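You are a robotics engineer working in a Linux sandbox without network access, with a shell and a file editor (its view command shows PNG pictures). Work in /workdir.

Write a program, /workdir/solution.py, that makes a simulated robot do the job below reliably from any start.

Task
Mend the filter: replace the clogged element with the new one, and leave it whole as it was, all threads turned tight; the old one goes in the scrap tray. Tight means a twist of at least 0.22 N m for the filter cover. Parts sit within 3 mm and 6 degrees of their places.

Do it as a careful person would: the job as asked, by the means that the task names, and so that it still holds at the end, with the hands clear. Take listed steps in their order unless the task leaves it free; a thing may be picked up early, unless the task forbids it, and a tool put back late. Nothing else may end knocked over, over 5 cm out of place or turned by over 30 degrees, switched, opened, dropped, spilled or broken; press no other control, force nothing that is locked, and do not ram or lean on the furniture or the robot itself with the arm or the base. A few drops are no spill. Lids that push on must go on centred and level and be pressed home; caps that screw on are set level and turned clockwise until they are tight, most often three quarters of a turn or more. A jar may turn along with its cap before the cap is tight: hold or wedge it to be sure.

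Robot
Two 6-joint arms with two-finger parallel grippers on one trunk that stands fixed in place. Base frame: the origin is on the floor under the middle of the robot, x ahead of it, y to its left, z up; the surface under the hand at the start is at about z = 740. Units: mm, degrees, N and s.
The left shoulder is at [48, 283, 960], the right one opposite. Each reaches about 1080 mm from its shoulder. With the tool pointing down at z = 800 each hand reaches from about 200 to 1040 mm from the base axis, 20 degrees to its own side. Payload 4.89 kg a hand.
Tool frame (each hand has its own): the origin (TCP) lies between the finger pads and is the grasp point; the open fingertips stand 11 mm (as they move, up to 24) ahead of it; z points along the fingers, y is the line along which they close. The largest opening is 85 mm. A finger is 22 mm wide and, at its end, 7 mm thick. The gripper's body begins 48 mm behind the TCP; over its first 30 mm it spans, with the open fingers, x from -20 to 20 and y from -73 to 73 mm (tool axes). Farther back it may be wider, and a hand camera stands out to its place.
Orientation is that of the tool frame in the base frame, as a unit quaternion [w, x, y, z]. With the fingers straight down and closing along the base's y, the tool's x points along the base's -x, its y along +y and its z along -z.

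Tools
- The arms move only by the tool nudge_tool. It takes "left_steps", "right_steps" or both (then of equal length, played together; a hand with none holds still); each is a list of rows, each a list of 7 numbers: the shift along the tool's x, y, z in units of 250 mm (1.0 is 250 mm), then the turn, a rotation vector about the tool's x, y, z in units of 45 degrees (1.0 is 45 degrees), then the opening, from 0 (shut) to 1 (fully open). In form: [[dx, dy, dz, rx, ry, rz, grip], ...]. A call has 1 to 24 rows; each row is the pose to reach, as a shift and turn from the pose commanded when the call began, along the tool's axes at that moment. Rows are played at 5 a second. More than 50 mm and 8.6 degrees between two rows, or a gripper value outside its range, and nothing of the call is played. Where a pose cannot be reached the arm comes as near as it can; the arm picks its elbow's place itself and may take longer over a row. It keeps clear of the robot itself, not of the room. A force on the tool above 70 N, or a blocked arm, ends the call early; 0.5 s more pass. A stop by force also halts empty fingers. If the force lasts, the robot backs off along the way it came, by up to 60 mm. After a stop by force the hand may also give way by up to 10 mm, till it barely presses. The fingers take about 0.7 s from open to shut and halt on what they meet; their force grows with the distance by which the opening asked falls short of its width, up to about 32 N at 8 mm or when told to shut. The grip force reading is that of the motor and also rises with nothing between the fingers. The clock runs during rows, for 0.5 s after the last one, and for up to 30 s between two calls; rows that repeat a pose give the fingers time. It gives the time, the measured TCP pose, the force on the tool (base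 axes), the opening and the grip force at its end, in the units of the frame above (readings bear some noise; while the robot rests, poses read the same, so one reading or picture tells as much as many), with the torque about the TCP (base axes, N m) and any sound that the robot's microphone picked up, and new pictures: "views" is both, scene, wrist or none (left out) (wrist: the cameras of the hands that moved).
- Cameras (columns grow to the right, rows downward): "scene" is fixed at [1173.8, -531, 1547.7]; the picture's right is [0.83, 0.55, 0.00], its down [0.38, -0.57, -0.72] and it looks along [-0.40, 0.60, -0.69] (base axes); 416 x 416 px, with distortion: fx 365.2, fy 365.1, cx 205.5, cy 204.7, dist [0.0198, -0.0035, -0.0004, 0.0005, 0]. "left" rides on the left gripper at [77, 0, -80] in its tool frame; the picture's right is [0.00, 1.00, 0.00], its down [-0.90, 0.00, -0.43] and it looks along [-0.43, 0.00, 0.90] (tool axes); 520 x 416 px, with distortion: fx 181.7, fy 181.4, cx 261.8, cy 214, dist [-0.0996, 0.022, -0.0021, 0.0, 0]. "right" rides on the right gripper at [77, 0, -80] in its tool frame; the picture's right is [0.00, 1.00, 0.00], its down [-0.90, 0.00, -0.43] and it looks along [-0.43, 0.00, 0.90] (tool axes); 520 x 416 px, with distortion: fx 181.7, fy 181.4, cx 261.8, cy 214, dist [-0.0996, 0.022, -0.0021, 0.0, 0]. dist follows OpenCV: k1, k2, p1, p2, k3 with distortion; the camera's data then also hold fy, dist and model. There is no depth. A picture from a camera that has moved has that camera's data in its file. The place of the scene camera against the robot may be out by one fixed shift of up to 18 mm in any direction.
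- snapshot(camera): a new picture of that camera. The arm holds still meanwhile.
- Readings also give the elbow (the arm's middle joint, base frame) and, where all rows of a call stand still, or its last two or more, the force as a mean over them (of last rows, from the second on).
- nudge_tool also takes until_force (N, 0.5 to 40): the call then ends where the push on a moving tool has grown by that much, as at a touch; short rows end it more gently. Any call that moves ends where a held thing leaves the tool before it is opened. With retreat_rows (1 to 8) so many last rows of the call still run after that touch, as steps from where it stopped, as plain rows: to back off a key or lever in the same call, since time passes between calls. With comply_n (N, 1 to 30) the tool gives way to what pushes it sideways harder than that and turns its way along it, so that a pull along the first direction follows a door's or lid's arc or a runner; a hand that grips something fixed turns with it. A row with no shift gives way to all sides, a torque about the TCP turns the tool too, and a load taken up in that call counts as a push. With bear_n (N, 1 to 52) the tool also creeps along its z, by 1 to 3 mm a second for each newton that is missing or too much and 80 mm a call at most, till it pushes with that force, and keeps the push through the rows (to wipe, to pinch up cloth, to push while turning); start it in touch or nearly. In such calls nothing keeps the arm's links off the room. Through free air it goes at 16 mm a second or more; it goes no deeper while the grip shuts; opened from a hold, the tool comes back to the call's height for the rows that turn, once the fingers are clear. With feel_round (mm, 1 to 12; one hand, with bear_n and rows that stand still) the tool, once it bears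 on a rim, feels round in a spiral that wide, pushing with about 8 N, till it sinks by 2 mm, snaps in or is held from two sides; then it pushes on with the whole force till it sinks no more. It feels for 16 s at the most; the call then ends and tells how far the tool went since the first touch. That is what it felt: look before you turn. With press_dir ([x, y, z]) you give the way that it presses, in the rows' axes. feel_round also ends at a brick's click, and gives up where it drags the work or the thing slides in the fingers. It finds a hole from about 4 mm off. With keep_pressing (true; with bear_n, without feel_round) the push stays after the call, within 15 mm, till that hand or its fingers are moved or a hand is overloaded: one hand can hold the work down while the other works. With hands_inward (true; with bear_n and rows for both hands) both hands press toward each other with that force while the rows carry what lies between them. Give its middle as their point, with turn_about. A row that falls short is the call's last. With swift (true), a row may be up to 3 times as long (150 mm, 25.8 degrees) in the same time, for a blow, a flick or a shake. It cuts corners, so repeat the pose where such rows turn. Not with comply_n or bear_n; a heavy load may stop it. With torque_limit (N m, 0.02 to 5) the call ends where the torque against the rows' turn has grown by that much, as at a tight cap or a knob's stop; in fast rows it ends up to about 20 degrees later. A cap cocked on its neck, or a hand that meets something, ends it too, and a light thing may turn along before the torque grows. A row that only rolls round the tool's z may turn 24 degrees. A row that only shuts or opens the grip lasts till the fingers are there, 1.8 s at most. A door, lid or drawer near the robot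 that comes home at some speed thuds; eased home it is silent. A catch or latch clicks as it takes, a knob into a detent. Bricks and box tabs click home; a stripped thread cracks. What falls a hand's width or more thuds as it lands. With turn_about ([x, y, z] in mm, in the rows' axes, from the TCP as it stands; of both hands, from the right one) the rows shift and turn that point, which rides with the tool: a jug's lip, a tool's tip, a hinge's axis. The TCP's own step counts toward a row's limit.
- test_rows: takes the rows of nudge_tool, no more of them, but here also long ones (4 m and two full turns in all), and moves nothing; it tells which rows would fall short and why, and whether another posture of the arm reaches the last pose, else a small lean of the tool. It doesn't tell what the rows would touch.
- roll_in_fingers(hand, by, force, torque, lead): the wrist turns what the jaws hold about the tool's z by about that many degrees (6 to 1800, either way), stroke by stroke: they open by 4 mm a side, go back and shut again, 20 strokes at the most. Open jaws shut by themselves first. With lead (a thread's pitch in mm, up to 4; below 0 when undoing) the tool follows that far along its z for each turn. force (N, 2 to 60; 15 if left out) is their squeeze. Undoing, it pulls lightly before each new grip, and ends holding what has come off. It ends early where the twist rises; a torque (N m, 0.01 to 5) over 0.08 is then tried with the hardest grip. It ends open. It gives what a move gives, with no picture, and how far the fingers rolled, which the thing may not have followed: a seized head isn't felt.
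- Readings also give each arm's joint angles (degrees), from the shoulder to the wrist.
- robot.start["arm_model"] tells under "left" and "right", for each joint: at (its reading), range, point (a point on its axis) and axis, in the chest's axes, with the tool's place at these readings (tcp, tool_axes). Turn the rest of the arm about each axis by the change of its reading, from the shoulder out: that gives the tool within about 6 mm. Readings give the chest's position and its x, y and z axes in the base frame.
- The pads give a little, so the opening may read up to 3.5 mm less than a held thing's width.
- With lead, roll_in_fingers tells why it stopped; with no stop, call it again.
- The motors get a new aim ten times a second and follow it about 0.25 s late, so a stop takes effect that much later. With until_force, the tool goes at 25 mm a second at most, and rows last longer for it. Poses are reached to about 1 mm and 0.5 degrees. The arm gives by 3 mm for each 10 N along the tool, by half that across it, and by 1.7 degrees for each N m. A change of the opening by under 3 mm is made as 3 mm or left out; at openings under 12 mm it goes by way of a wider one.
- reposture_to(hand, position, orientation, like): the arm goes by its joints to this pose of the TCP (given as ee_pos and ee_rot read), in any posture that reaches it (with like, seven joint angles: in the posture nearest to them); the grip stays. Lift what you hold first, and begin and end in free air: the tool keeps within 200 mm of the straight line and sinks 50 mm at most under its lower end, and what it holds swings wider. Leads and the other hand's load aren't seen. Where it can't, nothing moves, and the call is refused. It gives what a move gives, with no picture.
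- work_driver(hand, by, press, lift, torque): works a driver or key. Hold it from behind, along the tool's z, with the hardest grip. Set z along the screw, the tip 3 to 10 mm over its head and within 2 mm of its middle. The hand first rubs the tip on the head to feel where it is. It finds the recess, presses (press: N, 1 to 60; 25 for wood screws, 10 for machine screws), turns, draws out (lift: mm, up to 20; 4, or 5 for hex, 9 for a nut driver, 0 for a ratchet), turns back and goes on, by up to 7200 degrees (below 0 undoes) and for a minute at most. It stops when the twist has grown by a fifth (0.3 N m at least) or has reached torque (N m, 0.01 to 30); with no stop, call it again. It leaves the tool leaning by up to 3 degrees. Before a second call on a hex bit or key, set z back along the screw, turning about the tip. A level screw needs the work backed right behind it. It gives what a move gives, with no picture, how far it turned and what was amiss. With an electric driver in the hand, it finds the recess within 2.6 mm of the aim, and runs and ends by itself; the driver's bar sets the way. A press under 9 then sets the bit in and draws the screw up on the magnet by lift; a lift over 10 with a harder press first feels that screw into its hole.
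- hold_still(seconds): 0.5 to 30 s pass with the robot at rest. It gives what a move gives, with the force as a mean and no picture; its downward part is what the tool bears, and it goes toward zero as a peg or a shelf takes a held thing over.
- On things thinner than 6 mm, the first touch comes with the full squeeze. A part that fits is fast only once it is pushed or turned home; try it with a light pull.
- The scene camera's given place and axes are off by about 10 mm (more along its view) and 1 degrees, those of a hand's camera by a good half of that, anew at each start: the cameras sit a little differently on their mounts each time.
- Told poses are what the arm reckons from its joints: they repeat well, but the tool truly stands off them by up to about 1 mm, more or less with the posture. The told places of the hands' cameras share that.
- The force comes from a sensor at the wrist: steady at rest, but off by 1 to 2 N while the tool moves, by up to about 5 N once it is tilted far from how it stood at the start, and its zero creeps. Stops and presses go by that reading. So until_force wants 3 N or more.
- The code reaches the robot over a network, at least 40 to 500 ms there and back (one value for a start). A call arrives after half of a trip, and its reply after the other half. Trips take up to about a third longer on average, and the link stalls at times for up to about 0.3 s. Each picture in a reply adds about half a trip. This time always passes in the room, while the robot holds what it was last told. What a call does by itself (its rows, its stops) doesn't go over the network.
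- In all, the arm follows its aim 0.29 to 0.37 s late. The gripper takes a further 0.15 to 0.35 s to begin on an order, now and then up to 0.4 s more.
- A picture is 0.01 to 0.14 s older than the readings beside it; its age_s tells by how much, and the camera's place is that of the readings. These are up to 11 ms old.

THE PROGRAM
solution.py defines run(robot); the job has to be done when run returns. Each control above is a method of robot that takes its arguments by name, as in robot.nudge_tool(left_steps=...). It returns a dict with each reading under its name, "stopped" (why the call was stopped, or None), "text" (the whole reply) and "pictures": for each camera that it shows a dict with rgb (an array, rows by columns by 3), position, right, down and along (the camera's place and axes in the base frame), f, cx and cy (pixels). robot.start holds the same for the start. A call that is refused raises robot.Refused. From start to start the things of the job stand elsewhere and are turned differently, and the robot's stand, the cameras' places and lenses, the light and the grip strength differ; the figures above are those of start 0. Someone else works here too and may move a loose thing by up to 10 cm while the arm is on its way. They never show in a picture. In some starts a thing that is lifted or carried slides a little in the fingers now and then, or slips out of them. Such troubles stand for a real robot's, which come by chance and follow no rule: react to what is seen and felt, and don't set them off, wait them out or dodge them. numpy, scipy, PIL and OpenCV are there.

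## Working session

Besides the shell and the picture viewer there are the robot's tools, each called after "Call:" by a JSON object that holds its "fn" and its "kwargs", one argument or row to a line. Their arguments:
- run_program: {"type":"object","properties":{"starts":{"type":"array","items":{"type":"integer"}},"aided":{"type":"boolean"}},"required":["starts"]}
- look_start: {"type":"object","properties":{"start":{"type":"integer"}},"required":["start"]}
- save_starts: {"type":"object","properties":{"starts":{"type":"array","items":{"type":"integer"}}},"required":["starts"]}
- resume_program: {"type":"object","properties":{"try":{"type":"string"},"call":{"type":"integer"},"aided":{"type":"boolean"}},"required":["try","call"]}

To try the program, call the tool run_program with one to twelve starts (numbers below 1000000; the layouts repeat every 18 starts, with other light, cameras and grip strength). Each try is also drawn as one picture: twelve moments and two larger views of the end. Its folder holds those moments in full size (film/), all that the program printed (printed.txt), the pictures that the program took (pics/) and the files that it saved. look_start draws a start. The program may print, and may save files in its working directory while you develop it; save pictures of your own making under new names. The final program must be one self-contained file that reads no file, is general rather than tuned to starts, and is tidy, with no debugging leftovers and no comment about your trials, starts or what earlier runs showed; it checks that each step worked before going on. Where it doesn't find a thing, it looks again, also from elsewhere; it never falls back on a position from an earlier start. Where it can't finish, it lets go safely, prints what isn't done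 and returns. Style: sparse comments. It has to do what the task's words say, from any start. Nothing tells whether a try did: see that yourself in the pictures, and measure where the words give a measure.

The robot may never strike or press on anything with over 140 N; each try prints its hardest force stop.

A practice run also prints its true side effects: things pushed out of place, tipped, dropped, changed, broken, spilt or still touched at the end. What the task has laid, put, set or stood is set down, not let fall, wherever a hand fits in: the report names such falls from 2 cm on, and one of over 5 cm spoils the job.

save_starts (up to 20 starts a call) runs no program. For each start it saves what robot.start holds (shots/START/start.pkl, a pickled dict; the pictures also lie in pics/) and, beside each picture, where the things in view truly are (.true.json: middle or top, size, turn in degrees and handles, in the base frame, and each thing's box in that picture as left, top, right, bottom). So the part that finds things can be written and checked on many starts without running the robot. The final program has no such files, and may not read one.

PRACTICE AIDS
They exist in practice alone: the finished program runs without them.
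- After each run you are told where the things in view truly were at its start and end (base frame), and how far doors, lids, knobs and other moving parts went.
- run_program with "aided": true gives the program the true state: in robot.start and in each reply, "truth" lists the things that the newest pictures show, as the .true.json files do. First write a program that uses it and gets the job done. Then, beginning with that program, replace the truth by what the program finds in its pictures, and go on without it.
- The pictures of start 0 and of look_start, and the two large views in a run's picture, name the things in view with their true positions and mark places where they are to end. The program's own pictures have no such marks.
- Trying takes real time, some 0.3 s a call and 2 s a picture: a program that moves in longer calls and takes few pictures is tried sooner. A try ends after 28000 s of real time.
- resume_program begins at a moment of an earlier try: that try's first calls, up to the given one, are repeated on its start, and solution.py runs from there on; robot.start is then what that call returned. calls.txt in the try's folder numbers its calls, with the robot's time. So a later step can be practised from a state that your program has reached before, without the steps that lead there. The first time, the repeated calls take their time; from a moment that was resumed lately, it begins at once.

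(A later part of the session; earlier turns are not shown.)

```bash
cd /workdir; cat dev/src/47_find.py dev/src/50_eyes.py
```

```text
# ---------------------------------------------------------------- finding things

MARKS = {'leaflet': ['print'], 'filter': ['red'], 'tray': ['metal'], 'cover': ['black'], 'valve': ['blue'], 'spring': ['wire'],
         'old element': ['sludge', 'steel'], 'new element': ['paper', 'steel']}


class Patch:
    """The pixels round a place in one view, to try poses of a thing on."""

    def __init__(self, view, room, centre, radius, count=900):
        ring = view.pixels(centre + radius * np.vstack([np.eye(3), -np.eye(3), direction(np.arange(45, 360, 90))]))
        low, high = np.maximum(ring.min(0), 0), np.minimum(ring.max(0), view.shape)
        step = max(1.0, np.sqrt(np.prod(np.maximum(high - low, 1)) / count))
        pixels = pixel_grid(view, low, high, step).reshape(-1, 2)
        self.eye, self.rays = view.eye, view.rays(pixels) if len(pixels) else np.zeros((0, 3))
        self.depth, known = view.behind(room, self.rays)
        self.gains = view.gains(pixels, known)
        self.blind = known >= LOOK['print']
        self.area = (step * np.linalg.norm(centre - view.eye) / view.focal[0]) ** 2 * (self.rays @ view.axes[:, 2]) ** 3

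    def score(self, thing, poses):
        """For each pose: the area that speaks for it less the area that speaks against it, and the area that can tell."""
        depth, look = thing.cast(poses.local(self.eye)[:, None], self.rays @ poses.frame)
        shown = (depth < self.depth + 0.5) * self.area
        return np.array([(self.gains[np.arange(len(self.rays)), look] * shown).sum(1), shown @ ~self.blind])


def evidence(views, room, name, pose):
    """How well the views bear out a pose, from -1 to 1, and how much of the thing each of them shows."""
    thing = THINGS[name]
    one = Pose(pose.centre[None], pose.axis[None], pose.yaw[None])
    score, area = sum(Patch(view, room.without(name), pose.centre, 1.1 * thing.size).score(thing, one)[:, 0] for view in views)
    return score / max(area, 1.0), area / len(views) / np.prod(np.sort(thing.high - thing.low)[1:])


def borne_out(views, room, name, pose):
    quality, shown = evidence(views, room, name, pose)
    return quality > 0.22 and shown > 0.06


def marked(gains, name):
    return np.maximum(gains[:, [LOOK[look] for look in MARKS[name]]].max(1), 0)


def hints(view, room, name, count=3):
    """Places where the view has a spot of the thing's colour that nothing known accounts for."""
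    grid = pixel_grid(view, (0, 0), view.shape, 2)
    pixels = grid.reshape(-1, 2)
    rays = view.rays(pixels)
    depth, known = view.behind(room, rays)
    places = view.eye + rays * depth[:, None]
    gains = marked(view.gains(pixels, known), name).reshape(grid.shape[:2]).astype(np.float32)
    size = 0.22 * THINGS[name].size * view.focal[0] / (view.eye[2] - TABLE)
    spots = cv2.GaussianBlur(gains, (0, 0), size) - 0.8 * cv2.GaussianBlur(gains, (0, 0), 3 * size)
    peaks = (spots == cv2.dilate(spots, np.ones((2 * int(2 * size) + 1,) * 2))) & (spots > 0.08)
    best = np.argsort(-(spots * peaks).ravel())[:min(count, peaks.sum())]
    lift = {'leaflet': 110.0, 'filter': 0.0}.get(name, 0.45 * (THINGS[name].high - THINGS[name].low)[2])
    return [places[i] + rays[i] * lift / rays[i, 2] for i in best]


def descend(views, room, name, rows, reach, scale, rounds):
    """Improve rows of (x, y, z, tilt, heading) by trial. With no scale for z they rest on what lies under them."""
    thing, rng = THINGS[name], np.random.default_rng(0)
    patches = [Patch(view, room, np.median(rows[:, :3], 0), thing.size + reach) for view in views]
    for _ in range(rounds):
        if not scale[2]:
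            rows[:, 2] = room.ground(rows) + thing.height(rows[:, 3]) if name in PARTS else TABLE
        scores = sum(patch.score(thing, pose_of(rows))[0] for patch in patches)
        top, scale = rows[np.argsort(-scores)[:8]], 0.62 * np.array(scale)
        rows = np.vstack([top, top[rng.integers(0, 8, 70)] + rng.normal(size=(70, 5)) * scale])
    return scores.max(), rows


def pose_of(rows):
    return Pose(rows[..., :3], direction(rows[..., 4], rows[..., 3]), rows[..., 4])


def rest_near(views, room, name, near, spread):
    """For each way to rest, the pose near a place that the views bear out best: (score, pose), best first."""
    rng, room, found = np.random.default_rng(0), room.without(name), []
    for tilt in PARTS[name].rests if name in PARTS else (0,):
        count = 300 if tilt % 180 or name not in PARTS else 100
        headings = rng.uniform(30, 150, count) if name == 'leaflet' else rng.uniform(0, 360, count)
        rows = np.column_stack([near + rng.normal(size=(count, 3)) * spread, np.full(count, tilt), headings])
        rows = descend(views, room, name, rows, 1.5 * spread, [0.6 * spread, 0.6 * spread, 0, 0, 25], 3)[1]
        rows[8:24] = np.tile(rows[:8], (2, 1)) + np.outer(np.repeat([180 * (name != 'leaflet'), 0], 8), [0, 0, 0, 0, 1])
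        score, rows = descend(views, room, name, rows, 0.4 * spread, [0.2 * spread, 0.2 * spread, 0, 0, 12], 4)
        found.append((score, pose_of(rows[0])))
    return sorted(found, key=lambda item: -item[0])


def haunts(room, name):
    """Poses that a part can fall into other than on open ground."""
    if name == 'spring':
        return [riding(room['valve'])] if 'valve' in room else []
    return [room.seat(name, over) for over in (0, *PARTS[name].catches)] if name in PARTS else []


def spot(view, room, name):
    """About where a thing is that may be anywhere in the view, or None."""
    found = [rest_near([view], room, name, near, 6 + 0.3 * THINGS[name].size)[0] for near in hints(view, room, name)]
    for _, pose in sorted(found, key=lambda item: -item[0]):
        quality, shown = evidence([view], room, name, pose)
        if quality > 0.33 and shown > (0.25 if name in PARTS else 0.12) and stands_out(view, room, name, pose):
            return pose
    return next((pose for pose in haunts(room, name) if borne_out([view], room, name, pose)), None)


def track(views, room, name, rise=0.0):
    """A thing's pose close to where it was last, resting as it did, give or take a rise."""
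    pose, riders, rng = room[name], room.riders(name), np.random.default_rng(0)
    tilted = name in PARTS and 1 < pose.tilt < 179
    turn, spread = 8.0 * (tilted or name not in PARTS), 4 + THINGS[name].size / 30
    scale = np.array([spread, spread, rise + 1e-6, 0, turn])
    for _ in range(3):
        rows = np.tile([*pose.centre, pose.tilt, heading(pose.axis) if tilted else pose.yaw], (90, 1))
        rows[1:] += rng.normal(size=(89, 5)) * scale
        rows = descend(views, room.without(name, *riders), 'laden' if riders else name, rows, 12, 0.6 * scale, 5)[1]
        before, pose = pose, pose_of(rows[0])
        if np.linalg.norm(pose.centre - before.centre) < spread:
            break
    trial = Room(room)
    trial.put(name, pose)
    return pose if name == 'spring' else sharpen(views, trial, name, [4, 4, rise, 0, 0, turn])[0]


def coil_axis(views, centre):
    """The spring's axis: it runs across the lines of its coils in every view."""
    planes = np.zeros((3, 3))
    for view in views:
        middle = view.pixels(centre)
        radius = 9 * view.focal[0] / np.linalg.norm(centre - view.eye)
        pixels = pixel_grid(view, middle - radius, middle + radius, 1).reshape(-1, 2)
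        pixels = pixels[np.linalg.norm(pixels - middle, axis=1) < radius]
        if len(pixels) > 20:
            grey = np.log(cv2.GaussianBlur(view.beside_wood.mean(2), (0, 0), 0.6) + 0.1)
            slopes = np.column_stack([cv2.Scharr(grey, -1, *order)[pixels[:, 1], pixels[:, 0]] for order in ((1, 0), (0, 1))])
            (weak, strong), ways = np.linalg.eigh(slopes.T @ slopes)
            normal = unit(np.cross(*view.rays(middle + np.outer([-1, 1], ways[:, 1]))))
            planes += (strong - weak) / (strong + weak + 1e-9) * np.outer(normal, normal)
    choices = np.vstack([direction(np.arange(0.0, 180.0, 2.0)), UP])
    return choices[np.argmin(((choices @ planes) * choices).sum(1))]


def study(views, room, name, near):
    """The pose of a part from several close views, however it lies."""
    part, room, found = PARTS[name], room.without(name), []
    starts = [pose for _, pose in rest_near(views, room, name, near, 4 + 0.15 * part.size)[:3]]
    for start in starts + [pose for pose in haunts(room, name) if np.linalg.norm((pose.centre - near)[:2]) < 40]:
        rows = np.tile([*start.centre, start.tilt, start.yaw], (60, 1))
        rows[1:] += np.random.default_rng(0).normal(size=(59, 5)) * [2, 2, 3, 6, 6]
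        pose = pose_of(descend(views, room, name, rows, 10, [2, 2, 2, 5, 5], 6)[1][0])
        if name == 'spring':
            pose, miss = Pose(pose.centre, coil_axis(views, pose.centre)), 0.0
        else:
            pose, miss = sharpen(views, Room(room, **{name: pose}), name, [3, 3, 3, 12, 12, 12], (5, 4, 3, 2))
        quality, shown = evidence(views, room, name, pose)
        found.append((quality - miss + min(shown, 0.15) * 4, pose))
    pose = max(found, key=lambda item: item[0])[1]
    if pose.tilt > 90 and 180 not in part.rests:
        pose = Pose(pose.centre, -pose.axis)
    tilt = min(part.rests, key=lambda rest: abs(rest - pose.tilt))
    height = room.ground(pose.centre[None])[0] + part.height(tilt)
    if abs(tilt - pose.tilt) < 60 / part.size ** 0.6:
        if abs(height - pose.centre[2]) < 3.5:
            return Pose(at(pose.centre, height), direction(heading(pose.axis), tilt))
        if tilt == 0:
            return Pose(pose.centre)
    return pose


def stands_out(view, room, name, pose):
    """Whether the thing's colour ends at its outline, as that of the floor or a cabinet would not."""
    around = Patch(view, Room(room, **{name: pose}), pose.centre, 1.8 * THINGS[name].size + 10)
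    return name == 'leaflet' or (marked(around.gains, name) > 0.5).mean() < 0.15


def sharpen(views, room, name, spreads, reaches=(4, 2.5, 1.5), frame=np.eye(3)):
    """Fit a thing's outline, shifting and turning it on the frame's axes by about the spreads. Gives its pose and the mean miss."""
    trial = Room(room)

    def apply(values):
        trial.update(room)
        trial.put(name, room[name].moved(frame @ values[:3], frame @ values[3:]))

    misses = fit_edges(views, trial, [name], apply, np.maximum(spreads, 1e-3), reaches)[1]
    return trial[name], np.append(np.minimum(np.abs(misses), 1), [1] * 3).mean()


def align(views, room, mount):
    """Fit the mount of one camera and the pose of the closed filter to views from all sides. Tells whether they all agree."""
    mount[:] = 0
    apparent = [rest_near([view], room.without('cover'), 'filter', room['filter'].centre, 14.0)[0][1] for view in views]
    rows, sides = [np.eye(5)[2:] * 0.3], [np.zeros(3)]
    for view, pose in zip(views, apparent):
        ray = pose.centre - view.eye
        rows.append(np.hstack([np.eye(2), np.outer(ray[:2] / ray[2], view.told[2]) - view.told[:2]]))
        sides.append(pose.centre[:2])
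    first = np.linalg.lstsq(np.vstack(rows), np.concatenate(sides), rcond=None)[0]
    yaw = np.degrees(np.angle(sum(np.exp(2j * np.radians(pose.yaw)) for pose in apparent))) / 2

    def apply(values):
        room['filter'] = Pose(at(first[:2] + values[:2], TABLE), UP, yaw + values[2])
        room['cover'] = room.seat('cover', -THREAD)
        mount[:] = values[3:] + [*first[2:], 0, 0, 0]

    misses = fit_edges(views, room, ['filter', 'cover'], apply, [10, 10, 5, 8, 8, 12, 0.7, 0.7, 0.7], (8, 6, 4, 2.5, 1.5))[1]
    room['filter'] = max((room['filter'].moved(0, turn * UP) for turn in (0, 180)), key=lambda pose: evidence(views, room, 'filter', pose)[0])
    agreed = np.sum(np.abs(misses) < 0.6) / max(len(misses), 100)
    return len(views) > 2 and agreed > 0.65 and min(evidence([view], room, 'filter', room['filter'])[0] for view in views) > 0.7


# ---------------------------------------------------------------- looking round

HIGH = 1110.0    # the hands keep this high until they know what stands on the table


class Eyes:
    """The two hands, and what their cameras tell of the room."""

    def __init__(self, robot):
        self.robot, self.reply = robot, robot.start
        self.room, self.top = Room(), Top()
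        self.hands = [Hand(self, side) for side in SIDES]
        self.main = self.active = self.hands[0]
        self.unsure = set()    # parts seen from afar only

    def other(self, hand):
        return self.hands[1 - self.hands.index(hand)]

    def use(self, hand):
        idle = self.other(hand)
        if np.abs(idle.pose - idle.home).max() > 20:
            idle.go(idle.home)
        self.active = hand
        return hand

    def look(self, hand):
        hand.feel()
        view = View(self.robot.snapshot(camera=hand.side)['pictures'][hand.side], hand.mount, self.top, hand.tool, hand.width)
        self.top.see(view)
        return view

    def circle(self, point, distance, count, hands=None, **limits):
        """Yield views of a point from so many sides."""
        plans = [(*vantages(hand, self.room, point, distance, count, **limits), hand) for hand in hands or self.hands]
        _, poses, hand = min(plans, key=lambda plan: plan[0] + 40 * count * (plan[2] is not self.active))
        poses.sort(key=lambda pose: pose[3], reverse=bool(hand.pose[3] > hand.facing(point)))
        for pose in poses:
            try:
                self.use(hand).go(pose)
            except NoWay:
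                continue
            yield self.look(hand)

    def close_views(self, name, count, hands=None):
        pose, riders = self.room[name], self.room.riders(name)
        top = pose.centre + (PARTS[name].height(180 - pose.tilt) + 14 * len(riders)) * UP
        views = list(self.circle(top, 30.0, count, hands, skip=(name, *riders)))
        if not views:
            raise Failed(f'the {name} is out of reach')
        return views

    def scan(self, near, distance, **limits):
        """Yield views of the whole table, from one place outward."""
        points = np.array([at(near[:2] + offset, TABLE) for offset in itertools.product(np.arange(-720, 721, 240), repeat=2)])
        points = points[self.top.holds(points, 30) & (self.room.beyond_leaflet(points) < 1)]
        for point in points[np.argsort(np.linalg.norm(points - near, axis=1))]:
            yield from self.circle(point, distance, 2, **limits)

    def search(self, names, views):
        for view in views:
            for name in names:
                pose = None if name in self.room else spot(view, self.room, name)
                if pose is not None:
                    self.room[name] = pose
                    self.unsure |= {name} & set(PARTS)
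            for name in names:
                if name in self.unsure:
                    self.examine(name)
            if all(name in self.room for name in names):
                return
        raise Failed('cannot find the ' + ' and the '.join(name for name in names if name not in self.room))

    def examine(self, name):
        """Find out from close by how a part lies, or that it is not there."""
        views, near = self.close_views(name, 3), self.room[name].centre
        self.room.forget(name)
        self.unsure.discard(name)
        pose = self.room[name] = study(views, self.room, name, near)
        if name == 'valve' and pose.tilt < 20 and ('spring' not in self.room or 'spring' in self.unsure):
            trial = Room(self.room, valve=Pose(pose.centre), spring=riding(Pose(pose.centre)))
            trial.put(name, track(views, trial, name, 2.0))
            if borne_out(views, trial, 'spring', trial['spring']):
                self.room.update(trial)
                self.unsure.discard('spring')
        if not borne_out(views, self.room, name, self.room[name]):
            self.room.forget(name)

    def confirm(self, views, name, rise=0.0):
        """Follow a thing and what rides on it in the views, and forget what they do not bear out."""
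        if name in self.room:
            self.room.put(name, track(views, self.room, name, rise))
            for each in (name, *self.room.riders(name)):
                if each in self.room and not borne_out(views, self.room, each, self.room[each]):
                    self.room.forget(each)
        return name in self.room

    def review(self, view, names):
        """Note the things that have plainly gone elsewhere. Tells whether there are any."""
        moved = False
        for name in names:
            quality, shown = evidence([view], self.room, name, self.room[name])
            if shown > 0.3 and quality < 0.05:
                pose = spot(view, self.room.without(name, *self.room.riders(name)), name)
                if pose is not None and np.linalg.norm(pose.centre - self.room[name].centre) > 12:
                    self.room.put(name, pose)
                    self.unsure |= {name} & set(PARTS)
                    moved = True
        return moved

    def inspect(self, hand, name):
        """Look at a part from where the hand is, and at all else that shows."""
        view, known = self.look(hand), len(self.room)
        self.confirm([view], name)
        others = [n for n in ('tray', *PARTS) if n in self.room and n not in (name, 'spring') and not self.room.on_filter(n)]
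        if self.review(view, others) or len(self.room) < known:
            raise Changed()
        return self.room[name]

    def calibrate(self, hand):
        """Find how a hand's camera sits, and just where the filter stands."""
        self.room['cover'] = self.room.seat('cover', -THREAD)
        for sides in (3, 4, 5):
            views = list(self.circle(self.room['filter'].centre + 150 * UP, 170.0, 1, [hand])) + self.close_views('cover', sides, [hand])
            if align(views, self.room, hand.mount):
                return views
        raise Failed('cannot make out the filter')

    def survey(self):
        for hand in self.hands:
            self.top.see(View(self.robot.start['pictures'][hand.side], hand.mount, self.top))
            hand.follow([np.array([*hand.pose[:2], HIGH, 0, 0])])
        middle = self.top.cells[self.top.inward > 0].mean(0)
        self.search(['leaflet', 'filter'], self.scan(middle, HIGH - TABLE, lowest=HIGH - 1))
        self.main = min(self.hands, key=lambda hand: np.linalg.norm((hand.arm.base - self.room['filter'].centre)[:2]))
        views = self.calibrate(self.other(self.main)) + self.calibrate(self.main)
        self.room['leaflet'] = rest_near(views, self.room, 'leaflet', self.room['leaflet'].centre, 25.0)[0][1]
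        self.room.update({name: self.room.seat(name) for name in ('old element', 'valve', 'spring')})
        self.search(['tray', 'new element'], itertools.chain(views[::-1], self.scan(self.room['filter'].centre, 250.0)))

    def held_outline(self, hand, reaches):
        """The held part's pose in the hand as its outline tells, and the mean miss."""
        room = Room(self.room, **{name: hand.in_room(pose) for name, pose in hand.load})
        view = self.look(hand)
        pose, miss = sharpen([view], room, hand.load[0][0], [1.2, 1.5, 5, 0, 4, 0], reaches, hand.axes)
        return hand.in_hand(pose), miss, view

    def note_grip(self, hand, name, pose, riders):
        """The jaws have centred a part that stood at this pose: see where their middle truly is."""
        flat, pose = np.array([1.0, 0.0, 1.0]), hand.in_hand(pose)
        hand.hold(name, Pose(pose.centre * flat, pose.axis * flat), riders)
        if name != 'spring':
            hand.seen = self.held_outline(hand, (4, 2.5, 1.5))[0]
            hand.middles.append(np.clip(hand.seen.centre[1], -1.5, 1.5))
        hand.hold(name, hand.load[0][1].moved([0, np.median(hand.middles or 0), 0]), riders)

    def check_grip(self, hand):
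        """Allow for what the part has slid in the fingers since."""
        (name, held), riders = hand.load[0], [rider for rider, _ in hand.load[1:]]
        if name == 'spring':
            return
        now, miss, view = self.held_outline(hand, (8, 5, 3, 2, 1.5))
        then, since = (view.pixels(hand.in_room(pose).world(np.outer([-1, 1], UP) * PARTS[name].half)) for pose in (hand.seen, now))
        if np.abs(since - then).max() > 0.8 and miss < 0.5:
            flat = np.array([1.0, 0.0, 1.0])
            hand.hold(name, Pose(held.centre + (now.centre - hand.seen.centre) * flat, held.axis + (now.axis - hand.seen.axis) * flat), riders)
            hand.seen = now
```

```bash
cd /workdir; cat dev/src/60_job.py
```

```text
# ---------------------------------------------------------------- the job

TIGHT = 0.36
STACK = ('old element', 'new element', 'valve', 'spring', 'cover')
SPIRAL = [np.zeros(3)] + [radius * direction(angle) for radius, angles in ((1.1, (0, 180, 90, 270)), (2.0, (0, 180, 60, 240, 120, 300)))
                          for angle in angles]


class Job(Eyes):
    def __init__(self, robot):
        super().__init__(robot)
        self.move = None
        self.shifts = dict.fromkeys(PARTS, 0)
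        self.flats = 0.0         # a heading across two of the cover's flats
        self.screwed = True
        self.laid = set()        # parts set where they have to end,
        self.unchecked = set()   # and those of them that want a look

    # ---- carrying

    def free_spots(self, name, near, pitch=30.0):
        """Bare places on the table in front of the leaflet, as rows of (x, y, cost), nearest first."""
        room, offsets = self.room, np.arange(-540.0, 541.0, pitch)
        points = np.array([room['filter'].centre + [a, b, 5] for a in offsets for b in offsets])
        points = points[(room.beyond_leaflet(points) < -40) & self.top.bare(points)]
        skip = (name, *room.riders(name))
        gap = np.minimum(room.gap(points, skip), room.gap(points + 25 * UP, skip)) - PARTS[name].radius
        gap[room.without(*skip).ground(points) > TABLE + 1] = 0
        others = [np.linalg.norm(points - room[n].centre, axis=1) for n in PARTS if n in room and n not in skip]
        crowd = np.maximum(0, 120 - np.min(others + [np.full(len(points), 999.0)], 0))
        cost = 0.5 * np.linalg.norm(points[:, :2] - near[:2], axis=1) + 2 * np.maximum(0, 45 - gap) + crowd
        spots = np.column_stack([points[:, :2], cost])[gap > 18]
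        return spots[np.argsort(spots[:, 2])]

    def ready_spots(self, name, spots):
        """Those spots from which the main hand can take the standing part with its fingers straight down."""
        part, hand = PARTS[name], self.main
        held = grasp(part, 0.0, 0.0, [(part.seat - part.floor, 0.0, 0.0)])
        spots = spots[np.linalg.norm(spots[:, :2] - hand.arm.base[:2], axis=1) < hand.arm.upper + hand.arm.fore + 80][:60]
        centres = np.column_stack([spots[:, :2], np.full(len(spots), TABLE + part.half)])
        cost = np.min([comfort(hand, self.room, holding(held, centres, hand.facing(centres) + roll, 0.0), 50.0,
                               min(85.0, part.width + 26.0), skip=(name, *self.room.riders(name))) for roll in (-90, -45, 0, 45, 90)], 0)
        return np.column_stack([spots[:, :2], spots[:, 2] + cost])[np.isfinite(cost)]

    def plan(self, name, goals, hands=None, leans=LEANS, pose=None):
        if not len(goals.spots):
            return None
        riders = self.room.riders(name)
        seated = pose is None and self.room.on_filter(name) and self.room[name].tilt < 12
        return plan_move(self.room, name, pose or self.room[name], goals, hands or [self.main, self.other(self.main)],
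                         leans[np.abs(leans) <= 20] if riders else leans, seated, riders)

    def take(self, name, move):
        """Go over a part, look at it again, grip it and lift it."""
        hand, before, self.move = self.use(move.hand), self.room[name], move
        if hand.opening > move.opening + 3:
            hand.grip(move.opening)
        hand.go(raised(move.pick, move.hover))
        if hand.opening < move.opening - 3:
            hand.grip(move.opening)
        pose, riders = self.inspect(hand, name), self.room.riders(name)
        if np.linalg.norm(pose.centre - before.centre) > 6 or pose.axis @ before.axis < 0.99:
            raise Changed()
        yaw = move.pick[3] + wrap(heading(pose.axis) - heading(before.axis)) * (4 < pose.tilt < 176)
        pick = holding(move.held.moved([0, np.median(hand.middles or 0), 0]), pose.centre[None], [yaw], move.pick[4])[0]
        hand.settle(raised(pick, move.hover))
        self.room.forget(name)
        self.laid -= {name, *riders}
        if hand.follow([pick], 4.0, until_force=5):
            raise Bumped(f'a finger met something on the way down to the {name}')
        hand.settle(pick)
        hand.grip(0)
        if abs(hand.width - PARTS[name].width) > 4.5:
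            raise Bumped(f'the fingers shut to {hand.width} mm on the {name}')
        self.note_grip(hand, name, pose, riders)
        if move.lift > 12 and hand.follow([raised(pick, 8.0)], 2.0, until_force=15):
            raise Bumped(f'the {name} is stuck')
        hand.follow([raised(pick, move.lift)], 12.0)

    def release(self, move):
        hand = move.hand
        load = {name: hand.in_room(pose) for name, pose in hand.load}
        name = hand.load[0][0]
        hand.grip(PARTS[name].loose)
        self.room.update(load)
        rest = at(load[name].centre, move.goals.ground + PARTS[name].height(move.goals.tilt))
        self.room.put(name, Pose(rest, direction(heading(load[name].axis), move.goals.tilt)))
        hand.rise(max(move.hover, 30.0))
        return set(load)

    def set_down(self, move):
        hand, name = move.hand, move.hand.load[0][0]
        hand.go(raised(move.place, move.goals.lift))
        if not hand.follow([raised(move.place, -12.0)], 1.6, until_force=3.5):
            raise Bumped(f'nothing under the {name}')
        if hand.pose[2] > move.place[2] + 20:
            raise Bumped(f'something under the {name}')
        return self.release(move)

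    def way_up(self, name, spots, pose, steps):
        """The first of at most so many moves that leave a part standing."""
        part = PARTS[name]
        if steps == 1:
            return self.plan(name, Goals(spots[::max(1, len(spots) // 24)]), pose=pose)
        now = pose or self.room[name]
        roomy = spots[self.room.gap(np.column_stack([spots[:, :2], np.full(len(spots), TABLE + 5)]), (name,)) > 75]
        for tilt in [t for t in part.rests[1:] if -100 < t - now.tilt < 25]:
            for spot, way in itertools.product(roomy[::max(1, len(roomy) // 14)], np.arange(0.0, 360.0 if tilt < 180 else 1.0, 45.0)):
                there = Pose(at(spot, TABLE + part.height(tilt)), direction(way, tilt))
                move = self.plan(name, Goals(spot, tilt=tilt, headings=np.array([way])), pose=pose)
                if move and self.way_up(name, spots, there, steps - 1):
                    return move
        return None

    def bring_near(self, name):
        """One move toward having a part stand on the table within easy reach of the main hand."""
        pose = self.room[name]
        move = self.plan(name, Goals(self.ready_spots(name, self.free_spots(name, self.room['filter'].centre))[:30]))
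        spots = self.free_spots(name, pose.centre)[:200]
        if pose.tilt < 20:
            move = move or self.plan(name, Goals(self.ready_spots(name, spots)))
        for steps in (1, 2, 3):
            move = move or self.way_up(name, spots, None, steps)
        self.shifts[name] += 1
        if move is None or self.shifts[name] > 12:
            raise Failed(f'the {name} cannot be brought where it has to go')
        self.take(name, move)
        self.set_down(move)
        self.inspect(move.hand, name)

    def scrap(self, name):
        tray, tilt = self.room['tray'], self.room[name].tilt
        offsets = np.array([(a, b, 0) for a in (-30, -15, 0, 15, 30) for b in (-12, 0, 12)], float)
        spots = np.column_stack([tray.world(offsets)[:, :2], 2 * np.linalg.norm(offsets, axis=1)])
        if tilt < 45:
            goals = Goals(spots, TABLE + TRAY_FLOOR, lift=40.0)
        else:
            goals = Goals(np.repeat(spots[4:11:3], 2, 0), TABLE + TRAY_FLOOR, 90.0, tray.yaw + np.tile([0.0, 180.0], 3), lift=40.0)
        move = self.plan(name, goals)
        if move is None:
            return self.bring_near(name)
        self.take(name, move)
        move.hand.go(raised(move.place, goals.lift))
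        view = self.look(move.hand)
        if not self.confirm([view], 'tray'):
            self.search(['tray'], [view])
        move.place[:2] += self.room['tray'].world(tray.local(at(move.spot, TABLE)))[:2] - move.spot[:2]
        self.lay(self.set_down(move))

    # ---- putting back

    def lay(self, names):
        self.laid |= names
        self.unchecked |= names

    def install(self, name):
        part, hand, room = PARTS[name], self.main, self.room
        under = {'valve': ('filter', 'new element'), 'spring': ('valve',)}.get(name, ('filter',))
        seat = at(np.mean([room[each].centre for each in under], 0), TABLE + part.seat)
        goals = Goals(at(seat, 0), seat[2] - part.half, floor=TABLE + part.floor, lift=part.mouth + 5 - part.seat + part.half)
        move = self.plan(name, goals, [hand], np.zeros(1)) if room[name].tilt < 4 else None
        if move is None:
            return self.bring_near(name)
        self.take(name, move)
        hand.go(raised(move.place, goals.lift))
        self.insert(move, seat)
        if name == 'cover':
            self.screw_on()
        else:
            self.lay(self.release(move))

    def insert(self, move, seat):
        """Lower the held part to its seat. Where it catches on an edge, try a little to the sides."""
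        hand, name, aim = move.hand, move.hand.load[0][0], seat

        def over(point, height):
            held = hand.load[0][1]
            lean = -np.degrees(np.arctan2(held.axis[0], -held.axis[2]))
            return raised(holding(held, point[None], move.place[3:4], lean)[0], height)

        self.check_grip(hand)
        hand.settle(over(aim, move.goals.lift))
        for catch in PARTS[name].catches:
            doubt = 3.0
            for offset in SPIRAL:
                point = aim + offset @ tool_axes(move.place).T
                hand.follow([over(point, catch + doubt)], 3.0, until_force=4)
                if hand.pose[2] > over(point, catch + doubt + 3)[2]:
                    raise Bumped(f'something is in the way of the {name}')
                hand.settle(over(point, catch + doubt))
                if hand.sink(doubt + 1.7):
                    aim = point
                    break
                catch, doubt = hand.pose[2] - over(point, 0.0)[2], 2.0
                hand.follow([over(point, catch + doubt)])
                self.check_grip(hand)
            else:
                raise Bumped(f'the {name} does not go in')
        hand.follow([over(aim, -6.0)], 1.0, until_force=3.5)
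        if hand.pose[2] > over(aim, 4.0)[2]:
            raise Bumped(f'the {name} does not go home')

    def check(self):
        """Look at what has been laid, in the tray or on the filter."""
        names = ['old element'] if 'old element' in self.unchecked else [n for n in ('cover', 'valve', 'spring', 'new element')
                                                                         if n in self.unchecked]
        views = self.close_views(names[0], 2, [self.main] if self.room.on_filter(names[0]) else None)
        if 'old element' in names:
            self.confirm(views, 'tray')
        for name in names:
            if name != 'spring' or not ('valve' in names and 'valve' in self.room and self.room.riders('valve')):
                self.confirm(views, name, 3.0 * (name != 'old element'))
        self.unchecked -= set(names)

    # ---- the thread

    def grip_cover(self, roll):
        """Grip the cover on the filter across two flats, with the wrist rolled about so far. Gives force and twist before."""
        hand, centre = self.use(self.main), self.room.seat('cover', -THREAD / 2).centre
        yaw = hand.facing(centre) + roll
        pose = np.array([*centre + tip_reach(58) * UP, yaw + (self.flats - yaw + 15) % 30 - 15, 0.0])
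        if hand.opening < 85:
            hand.grip(85.0)
        if np.linalg.norm(hand.pose[:3] - pose[:3]) > 15:
            hand.go(raised(pose, 45.0))
            if hand.follow([pose], 5.0, until_force=7):
                raise Bumped('a finger met the cover')
        elif abs(hand.pose[3] - pose[3]) > 2:
            hand.roll(hand.pose[3] - pose[3], step=23.0)
        hand.settle(pose)
        rest = hand.feel()
        hand.grip(0)
        if abs(hand.width - 58.5) > 4:
            raise Bumped(f'the fingers shut to {hand.width} mm on the cover')
        if np.hypot(*(hand.feel()[0] - rest[0])[:2]) > 25:
            raise Bumped('the cover is not midway between the fingers')
        return rest

    def turn_cover(self, angle, **options):
        """Clockwise by this angle, following the thread. Gives the angle made and whether the twist ended it."""
        hand, start, stopped = self.main, self.main.pose[3], False
        for share in np.diff(np.linspace(0, angle, 1 + int(np.ceil(abs(angle) / 190)))):
            stopped = stopped or hand.roll(share, share / 360 * PITCH, **options)
        self.flats += hand.pose[3] - start
        return start - hand.pose[3], stopped

    def comes_free(self, rest):
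        hand, before = self.main, self.main.pose[2]
        hand.play([[0, 0, -z, 0, 0, 0] for z in (1, 2, 3, 3, 3)])
        free = hand.pose[2] - before > 2 and hand.feel()[0][2] - rest[0][2] > -3
        hand.play([[0, 0, z, 0, 0, 0] for z in (1, 2, 3)])
        return free

    def unscrew(self):
        for _ in range(10):
            rest = self.grip_cover(-135.0)
            self.turn_cover(-270.0)
            if self.comes_free(rest):
                self.main.grip(85.0)
                self.room['cover'], self.screwed = self.room.seat('cover'), False
                return
        raise Failed('the cover does not come off')

    def pull_tight(self, rest):
        for _ in range(14):
            self.turn_cover(2.5)
            if self.main.feel()[1][2] - rest[1][2] > TIGHT:
                return True
        return False

    def screw_on(self):
        hand, turned = self.main, 0.0
        hand.load, self.flats, self.screwed = [], hand.pose[3], True
        self.room['cover'] = self.room.seat('cover')
        while turned < 1900:
            rest = self.grip_cover(135.0)
            if turned < 300:
                hand.play([[0, 0, 0.8, 0, 0, 0], [0, 0, 1.5, 0, 0, 0]])
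            angle, stopped = self.turn_cover(255.0, torque_limit=0.2)
            turned += max(angle, 30.0)
            if stopped and self.pull_tight(rest):
                hand.grip(85.0)
                hand.rise(45.0)
                self.room['cover'] = self.room.seat('cover', -min(THREAD, turned / 360 * PITCH))
                return self.lay({'cover'})
        raise Bumped('the cover does not get tight')

    # ---- mishaps

    def put_aside(self, hand):
        """Set what the hand holds down on the table."""
        (name, held), move = hand.load[0], self.move
        part, centre = PARTS[name], hand.in_room(held).centre
        if np.linalg.norm((centre - self.room['filter'].centre)[:2]) < 30:
            if hand.follow([raised(hand.pose, max(0.0, TABLE + part.mouth + 5 + part.half - centre[2]))], 3.0, until_force=20):
                raise Bumped(f'the {name} is stuck')
        move.goals = Goals(self.free_spots(name, centre)[:60], tilt=move.goals.tilt)
        _, places, costs = placings(hand, self.room, name, move.held, move.goals, move.place[4], ())
        if not np.isfinite(costs).any():
            raise Bumped(f'no place for the {name}')
        move.place = places[np.argmin(costs + 0.2 * np.abs(places[:, 3] - hand.pose[3]))]
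        self.set_down(move)

    def let_go(self, hand):
        """Lower whatever is still between the fingers until it bears on something, open them and draw back."""
        hand.load = []
        hand.feel()
        if hand.opening == 0 and hand.width > 8:
            with contextlib.suppress(Bumped):
                hand.follow([raised(hand.pose, min(0.0, TABLE + 22 - hand.pose[2]))], 2.0, until_force=4)
        if hand.opening == 0:
            hand.grip(min(85.0, max(hand.width + 18, 50.0)))
        with contextlib.suppress(Bumped):
            hand.rise(np.clip(TABLE + 160 - hand.pose[2], 15.0, 60.0))

    def recover(self, trouble):
        hand = self.active
        self.unchecked = set(self.laid)
        if hand.load and not isinstance(trouble, Dropped):
            with contextlib.suppress(Bumped, Dropped):
                return self.put_aside(hand)
        self.let_go(hand)

    # ---- the order of work

    def step(self):
        """Do the next thing. Gives False when nothing is left."""
        room = self.room
        lost = [name for name in ('tray', 'cover', *STACK[:-1]) if name not in room]
        self.laid = {name for name in self.laid if name not in lost and ('tray' in lost or room.in_place(name))}
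        todo = next((name for name in STACK if name not in self.laid), None)
        if todo in STACK[1:]:
            self.laid &= set(STACK[:STACK.index(todo)])
        self.unchecked &= {'old element', 'cover'} & self.laid if 'cover' in self.laid else self.laid
        if lost:
            here = self.active.tool.centre
            self.search(lost, itertools.chain([self.look(self.active)], self.scan(here, 230.0)))
        elif self.unsure:
            self.examine(min(self.unsure))
        elif self.screwed and 'cover' not in self.laid:
            self.unscrew()
        else:
            in_way = [name for name in STACK[:0:-1] if name not in self.laid and room.on_filter(name) and name not in room.riders('valve')]
            if in_way:
                self.bring_near(in_way[0])
            elif self.unchecked:
                self.check()
            elif todo == 'old element':
                self.scrap(todo)
            elif todo:
                self.install(todo)
            else:
                return False
        return True

    def mend(self):
        self.survey()
        self.flats = float(self.room['filter'].yaw)
        bumps = 0
        for _ in range(80):
            try:
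                if not self.step():
                    return
            except Changed:
                continue
            except (Bumped, Dropped) as trouble:
                bumps += isinstance(trouble, Bumped)
                if bumps > 8:
                    raise
                self.recover(trouble)
        raise Failed('too many mishaps')

    def withdraw(self):
        for hand in (self.active, self.other(self.active)):
            with contextlib.suppress(Bumped, Failed):
                hand.go(hand.home)


def run(robot):
    job = Job(robot)
    try:
        job.mend()
    except (Failed, Bumped) as trouble:
        if job.active.opening == 0:
            with contextlib.suppress(Bumped, Failed):
                job.recover(trouble)
        missing = [name for name in STACK if name not in job.laid]
        print(f'Not done ({trouble}). Not in place: the ' + ', the '.join(missing) + '.')
    job.withdraw()
```

```bash
cd /workdir; sed -i "s/f' true {t.get(\"centre\")} t{t\[\"tilt\"\]}'/f' true {t.get(\"centre\")} t{t.get(\"tilt\")}'/" dev/trace.py; grep -n 'tilt"' dev/trace.py | cut -c1-200; cat runs/019_start7/trace.txt | cut -c1-220
```

```text
12:    if p is None or t is None or 'centre' not in t: return f'{n}: {show(p)}' + (f' true {t.get("centre")} t{t.get("tilt")}' if t else '')
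13:    return f'{n}: {show(p)} off {p.centre - t["centre"]} true t{t["tilt"]}'
33:    return f'held {p.centre} pitch {np.degrees(np.arctan2(p.axis[0], -p.axis[2])):.1f} w {hand.width}' + (f' true {hand.tool.local(np.array(t["centre"]))} t{t["tilt"]}' if t else '')
    0 survey 
    2   search ['leaflet', 'filter']
   10     look #0 right [ 817.7 -106.9 1109.9 -106.7    0. ]
   10     spot leaflet: [ 646.9 -174.5  740. ] t0 0.70 0.50
   10     spot filter: [814.4 -91.1 740. ] t0 0.74 0.96
   10   calibrate 
   21     look #1 left [ 772.3  -72.3 1051.8  -26.    14.7]
   27     look #2 left [ 808.5  -95.6  914.3 -145.5  -15. ]
   34     look #3 left [807.7 -87.4 913.8 -25.8  15.2]
   40     look #4 left [813.4 -83.6 913.7  94.3 -15.1]
   40     left mount [ 4.   0.1 -4.2 -0.3  0.2 -0.3] yaw 90.1 cover: [821.8 -89.3 848. ] t0 off [1.8 0.7 0. ] true t0 leaflet [ 646.9 -174.5  740. ] 81
   40   calibrate 
   51     look #5 right [ 820.9  -89.6 1059.9   14.2    0.2]
   57     look #6 right [821.6 -89.4 915.1 133.9  -0. ]
   63     look #7 right [821.8 -89.4 914.7  14.3   0.3]
   69     look #8 right [ 821.7  -89.4  914.8 -105.5   -0.1]
   69     right mount [  2.2  -2.7 -13.   -0.6   0.3   0.1] yaw 90.2 cover: [820.4 -90.5 848. ] t0 off [ 0.4 -0.5  0. ] true t0 leaflet [ 646.9 -174.5  740. ] 81
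   69   search ['tray', 'new element']
   69     spot tray: [ 811.7 -336.5  740. ] t0 off [  1.7   3.5 -16. ] true t0 0.72 0.73
   69     spot new element: [896.   22.1 780.1] t0 off [0.  0.1 0.1] true t0 0.81 0.54
   69     examine new element
   75       look #9 right [ 894.5   14.4  849.4 -100.3  -14.9]
   82       look #10 right [888.9  19.6 848.9  19.5  14.8]
   89       look #11 right [885.   32.  846.3 139.9 -30.2]
   89       new element: [895.6  21.1 780.1] t0 off [-0.4 -0.9  0.1] true t0
   89   leaflet [ 646.6 -171.5  740. ] 82 true [ 646.3 -173.1  873. ]81.0 tray: [ 811.7 -336.5  740. ] t0 off [  1.7   3.5 -16. ] true t0
   89 unscrew 
  112     grip_cover : w 58.8 force [-0. -0.  0.] at [ 820.4  -90.1  870.3 -119.6    0.2]
  121     turn_cover : -270 False f [ 0.5 -0.4 -0.3] T -0.07
  135     grip_cover : w 58.8 force [ 0.1  0.  -0.1] at [ 820.1  -90.1  870.4 -120.     0.2]
  144     turn_cover : -270 False f [ 0.6 -0.1 -0.2] T -0.05
  159     grip_cover : w 58.8 force [-0.1  0.1  0. ] at [ 820.2  -90.   870.3 -120.3    0.2]
  168     turn_cover : -270 False f [0.4 0.1 0. ] T -0.06
  184     grip_cover : w 58.8 force [-0.1  0.1 -0.1] at [ 820.1  -90.1  870.6 -120.3    0.1]
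  193     turn_cover : -270 False f [ 0.1  0.3 -0.2] T -0.07
  208     grip_cover : w 58.8 force [ 0.  -0.   0.1] at [ 820.1  -90.2  870.4 -120.7   -0.4]
  216     turn_cover : -270 False f [ 0.  -0.3 -0.7] T -0.02
  223 bring_near cover
  223   take cover right pick [820.4 -90.5 873.3  14.1   0. ] place [790.4  89.5 796.4  26.2   0. ] tilt 0.0 cost 94
  231     look #12 right [820.5 -90.9 939.1  14.1   0.2]
  231       confirm cover: cover: [820.  -90.7 854. ] t0 off [ 0.  -0.7  0. ] true t0 q 0.72 0.90
  247       look #13 right [820.3 -90.1 873.4  14.1   0.6]
  247       note_grip cover: held [ 0.6 -0.4 19.5] pitch -0.6 w 60.0 true [ 0.5  0.2 19.4] t0
  251   set_down  right pick [820.4 -90.5 873.3  14.1   0. ] place [790.4  89.5 796.4  26.2   0. ] tilt 0.0 cost 94
  265   look #14 right [791.5  89.3 862.3  26.   -0. ]
  265     confirm cover: cover: [791.   89.1 777.1] t0 off [0.  0.1 0.1] true t0 q 0.86 0.97
  265 bring_near valve
  265   take valve right pick [820.4 -90.5 871.1  14.1   0. ] place [ 730.4 -210.5  773.1    6.4    0. ] tilt 0.0 cost 105
  273     look #15 right [820.3 -90.3 915.9  14.1   0. ]
  273       confirm valve: valve: [820.4 -90.6 851. ] t0 off [ 0.4 -0.6 -0. ] true t0 q 0.98 0.40 rider 0.49
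  280       look #16 right [820.1 -90.2 871.2  14.1   0.1]
  280       note_grip valve: held [-0.2 -0.5 20.2] pitch -0.1 w 32.0 true [ 0.1  0.2 20.2] t0
  284   set_down  right pick [820.4 -90.5 871.1  14.1   0. ] place [ 730.4 -210.5  773.1    6.4    0. ] tilt 0.0 cost 105
  296   look #17 right [ 730.7 -210.4  817.6    6.3   -0.3]
  296     confirm valve: valve: [ 731.5 -211.1  753. ] t0 off [ 0.5 -1.1  0. ] true t0 q 0.97 0.39 rider 0.51
  296 scrap old element
  296   take old element right pick [820.4 -90.5 846.7  -0.9   0. ] place [ 811.7 -336.5  824.8   -3.9    0. ] tilt 0.0 cost 53
  302     look #18 right [819.2 -90.2 907.1  -0.9   0.1]
  302       confirm old element: old element: [820.1 -90.6 806. ] t0 off [ 0.1 -0.6 -0. ] true t0 q 0.42 0.19
  316       look #19 right [819.8 -89.6 846.6  -0.9   0.1]
  316       note_grip old element: held [-0.2 -0.4 40.6] pitch -0.1 w 38.8 true [-0.1 -0.3 40.6] t0
  325   look #20 right [ 812.4 -335.9  865.4   -3.7    0. ]
  325     confirm tray: tray: [ 807.1 -340.4  740. ] t0 off [ -2.9  -0.4 -16. ] true t0 q 0.77 1.10
  325   set_down  right pick [820.4 -90.5 846.7  -0.9   0. ] place [ 807.1 -340.4  824.8   -3.9    0. ] tilt 0.0 cost 53
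  338 check 
  341   look #21 right [ 807.6 -341.2  853.7   -4.2    0. ]
  347   look #22 right [ 807.5 -341.   853.9 -124.2   -0.2]
  347     confirm tray: tray: [ 810.8 -340.2  740. ] t0 off [  0.8  -0.2 -16. ] true t0 q 0.96 0.83
  347     confirm old element: old element: [ 807.3 -340.7  784.1] t0 off [ 0.3 -0.7  0.1] true t0 q 0.45 0.80
  347 install new element
  347   bring_near new element
  347     take new element right pick [893.7  20.4 820.2  19.7  10. ] place [ 938.3 -270.6  820.2    1.    10. ] tilt 0.0 cost 142
  359       look #23 right [893.5  20.5 858.5  19.6  10. ]
  359         confirm new element: new element: [896.4  21.  780.1] t0 off [ 0.4 -1.   0.1] true t0 q 0.80 0.81
  370         look #24 right [894.7  20.  820.2  19.7  10.5]
  370         note_grip new element: held [ 5.4 -0.5 39.8] pitch -10.5 w 39.6 true [ 5.8  0.5 39.8] t1
  372     set_down  right pick [893.7  20.4 820.2  19.7  10. ] place [ 938.3 -270.6  820.2    1.    10. ] tilt 0.0 cost 142
  376       !! Dropped  [ 925.7 -188.8  840.5    6.5    9.5]
  376 recover 
  376   let_go 
  382 look #25 right [ 926.  -188.9  899.9    6.3   10. ]
  382 search ['new element']
  382   spot new element: [ 925.6 -167.8  759.5] t90 h-83 off [-0.4 -1.8 -0.5] true t90 0.84 1.01
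  382   examine new element
  389     look #26 right [ 925.2 -168.5  833.9 -142.1   -0. ]
  394     look #27 right [ 925.6 -168.   808.8  -52.3    0.1]
  400     look #28 right [ 926.  -167.1  809.1   67.7    0. ]
  400     new element: [ 925.9 -167.2  759.5] t90 h98 off [-0.1 -1.2 -0.5] true t90
  400 check 
  406   look #29 right [ 806.9 -340.8  879.1   -4.4   -0.5]
  411   look #30 right [ 807.8 -340.7  879.  -123.9   -0.1]
  411     confirm tray: tray: [ 810.6 -340.2  740. ] t0 off [  0.6  -0.2 -16. ] true t0 q 0.96 0.89
  411     confirm old element: old element: [ 807.6 -340.8  784.1] t0 off [ 0.6 -0.8  0.1] true t0 q 0.38 0.79
  411 install new element
  411   bring_near new element
  411     take new element right pick [ 925.9 -167.2  771.2  -81.7    0. ] place [ 940.4 -300.5  771.2  -45.     0. ] tilt 90 cost 159
  420       look #31 right [ 926.2 -167.5  816.   -81.9   -0.1]
  420         confirm new element: new element: [ 927.2 -168.5  759.5] t90 h99 off [ 1.2 -2.5 -0.5] true t90 q 0.78 0.95
  432         look #32 right [ 927.8 -168.6  771.1  -80.8   -0.1]
  432         note_grip new element: held [ 0.2 -0.4 11.6] pitch 90.1 w 38.8 true [ 2.7 -0.4 12.1] t90
  433     set_down  right pick [ 925.9 -167.2  771.2  -81.7    0. ] place [ 940.4 -300.5  771.2  -45.     0. ] tilt 90 cost 159
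  444     look #33 right [ 940.8 -301.   816.2  -45.    -0. ]
  444       confirm new element: new element: [ 939.8 -301.5  759.5] t90 h134 off [ 0.8 -2.5 -0.5] true t90 q 0.78 0.96
  444 install new element
  444   bring_near new element
  444     take new element right pick [ 925.6 -286.9  769.6  -45.8   30. ] place [ 910.9 -250.6  800.4  -86.9  -60. ] tilt 0.0 cost 285
  450       look #34 right [ 925.7 -286.6  817.8  -45.8   30.2]
  450         confirm new element: new element: [ 939.7 -301.2  759.5] t90 h134 off [ 0.7 -2.2 -0.5] true t90 q 0.39 0.83
  460         look #35 right [ 925.6 -286.5  769.8  -45.9   29.9]
  460         note_grip new element: held [-12.5  -0.5  19.1] pitch 60.1 w 38.4 true [-10.5  -0.5  18.5] t90
  462     set_down  right pick [ 925.6 -286.9  769.6  -45.8   30. ] place [ 910.9 -250.6  800.4  -86.9  -60. ] tilt 0.0 cost 285
  473     look #36 right [ 910.7 -250.4  847.3  -86.9  -60. ]
  473       confirm new element: new element: [ 910.3 -242.2  780.1] t0 off [ 0.3 -2.2  0.1] true t180 q 0.87 0.63
  473 install new element
  473   take new element right pick [ 910.3 -242.2  820.8    2.9    0. ] place [820.4 -90.5 846.8  14.1   0. ] tilt 0.0 cost 2
  481     look #37 right [ 910.5 -242.4  856.8    3.2   -0.1]
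  481       confirm new element: new element: [ 910.4 -240.7  780.1] t0 off [ 0.4 -0.7  0.1] true t180 q 0.82 0.80
  490       look #38 right [ 910.3 -240.1  821.1    2.7   -0.1]
  490       note_grip new element: held [-0.1 -0.6 41. ] pitch 0.1 w 38.4 true [ 0.2 -0.1 41.1] t180
  495   insert  right pick [ 910.3 -242.2  820.8    2.9    0. ] place [820.4 -90.5 846.8  14.1   0. ] tilt 0.0 cost 2
  496       look #39 right [820.5 -91.1 908.   13.8   0. ]
  496       check_grip : held [-0.1 -0.6 41. ] pitch 0.1 w 38.4 true [ 0.5 -0.  41. ] t180
  512       sink : True at [820.1 -90.2 900.   14.3   0.1] f [ 0.1 -0.6 -0.5]
  531       sink : True at [820.4 -90.2 856.6  14.3   0.1] f [-0.2  0.2 -0.9]
  538 check 
  541   look #40 right [820.3 -90.8 875.2  13.8   0.1]
  546   look #41 right [ 820.4  -91.   876.5 -105.9   -0.1]
  546     confirm new element: new element: [819.8 -90.5 806.5] t0 off [-0.2 -0.5  0.5] true t180 q 0.45 0.20
  546 install valve
  546   take valve right pick [ 731.5 -211.1  773.1    6.3    0. ] place [820.1 -90.5 871.1  14.1   0. ] tilt 0.0 cost 2
  553     look #42 right [ 731.5 -210.6  817.9    6.1   -0.2]
  553       confirm valve: valve: [ 731.5 -210.9  753. ] t0 off [ 0.5 -0.9  0. ] true t0 q 0.96 0.39 rider 0.53
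  561       look #43 right [ 731.5 -210.   772.8    6.1   -0. ]
  561       note_grip valve: held [ 0.1 -0.6 19.8] pitch 0.0 w 32.0 true [ 0.5  0.1 19.8] t0
  566   insert  right pick [ 731.5 -211.1  773.1    6.3    0. ] place [820.1 -90.5 871.1  14.1   0. ] tilt 0.0 cost 2
  568       look #44 right [820.  -91.6 883.9  13.9   0.2]
  568       check_grip : held [ 0.1 -0.6 19.8] pitch 0.0 w 32.0 true [ 1.1 -0.3 19.9] t1
  586       sink : True at [820.2 -89.6 875.3  14.4  -0.3] f [ 0.  -0.4 -0.8]
  592 check 
  595   look #45 right [819.4 -90.5 907.8  14.   -0. ]
  601   look #46 right [ 821.4  -90.7  908.2 -105.8    0. ]
  601     confirm valve: valve: [819.8 -90.  852. ] t0 off [0.8 0.  1. ] true t0 q 0.96 0.39 rider 0.46
  601 install cover
  601   take cover right pick [791.   89.1 796.4  26.2   0. ] place [820.4 -90.5 873.4  14.1   0. ] tilt 0.0 cost 2
  609     look #47 right [790.9  89.3 847.3  26.1   0.1]
  609       confirm cover: cover: [791.3  88.8 777.1] t0 off [ 0.3 -0.2  0.1] true t0 q 0.85 0.97
  620       look #48 right [790.6  89.4 796.8  26.1   0.2]
  620       note_grip cover: held [-0.3 -0.6 19.7] pitch -0.2 w 60.0 true [-0.6  0.4 19.8] t0
  627   insert  right pick [791.   89.1 796.4  26.2   0. ] place [820.4 -90.5 873.4  14.1   0. ] tilt 0.0 cost 2
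  628       look #49 right [822.1 -90.8 938.4  14.5  -0.7]
  628       check_grip : held [-0.3 -0.6 20.4] pitch -0.3 w 60.0 true [-0.1 -0.3 20.4] t1
  648       sink : True at [820.  -90.1 876.5  14.    0.5] f [ 0.1 -0.3 -0.8]
  650   screw_on 
  663       grip_cover : w 60.0 force [-0.2 -0.1  0.1] at [821.2 -90.3 870.4 164.1   0.2]
  672       turn_cover : 254 False f [-3.1  3.4  2.8] T 0.02
  687       grip_cover : w 60.0 force [0.1 0.3 0.2] at [820.5 -90.3 870.5 149.7  -0.2]
  696       turn_cover : 255 False f [1.9 3.7 2.6] T 0.03
  708       grip_cover : w 60.0 force [0.1 0.1 0. ] at [820.5 -90.4 870.4 134.5  -0.1]
  716       turn_cover : 255 False f [ 0.5 -0.1 -0.3] T 0.01
  730       grip_cover : w 60.0 force [ 3.6  1.9 -0. ] at [820.5 -90.4 870.7 150.1  -0. ]
  739       turn_cover : 255 False f [2.6 3.7 1.6] T 0.03
  753       grip_cover : w 60.0 force [ 1.5 -2.4  0.4] at [820.6 -90.6 870.2 134.5  -0.1]
  755       turn_cover : 47 True f [ 0.1 -0.8 -0.7] T -0.31
  755     pull_tight 
  756         turn_cover : 1 False f [ 0.3 -0.4 -0.4] T 0.27
  759         turn_cover : 3 False f [-0.6 -0.5 -1. ] T 0.32
  762         turn_cover : 3 False f [-0.2 -0.5 -0.6] T 0.37
  764         turn_cover : 2 False f [ 0.2 -0.5 -0.4] T 0.37
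  765       True twist 0.39
  768 check 
  772   look #50 right [820.4 -90.4 915.   14.4   0. ]
  778   look #51 right [ 820.4  -90.4  915.3 -106.3   -0. ]
  778     confirm cover: cover: [820.2 -90.6 847.5] t0 off [ 0.2 -0.6 -0.5] true t0 q 0.70 0.91
```

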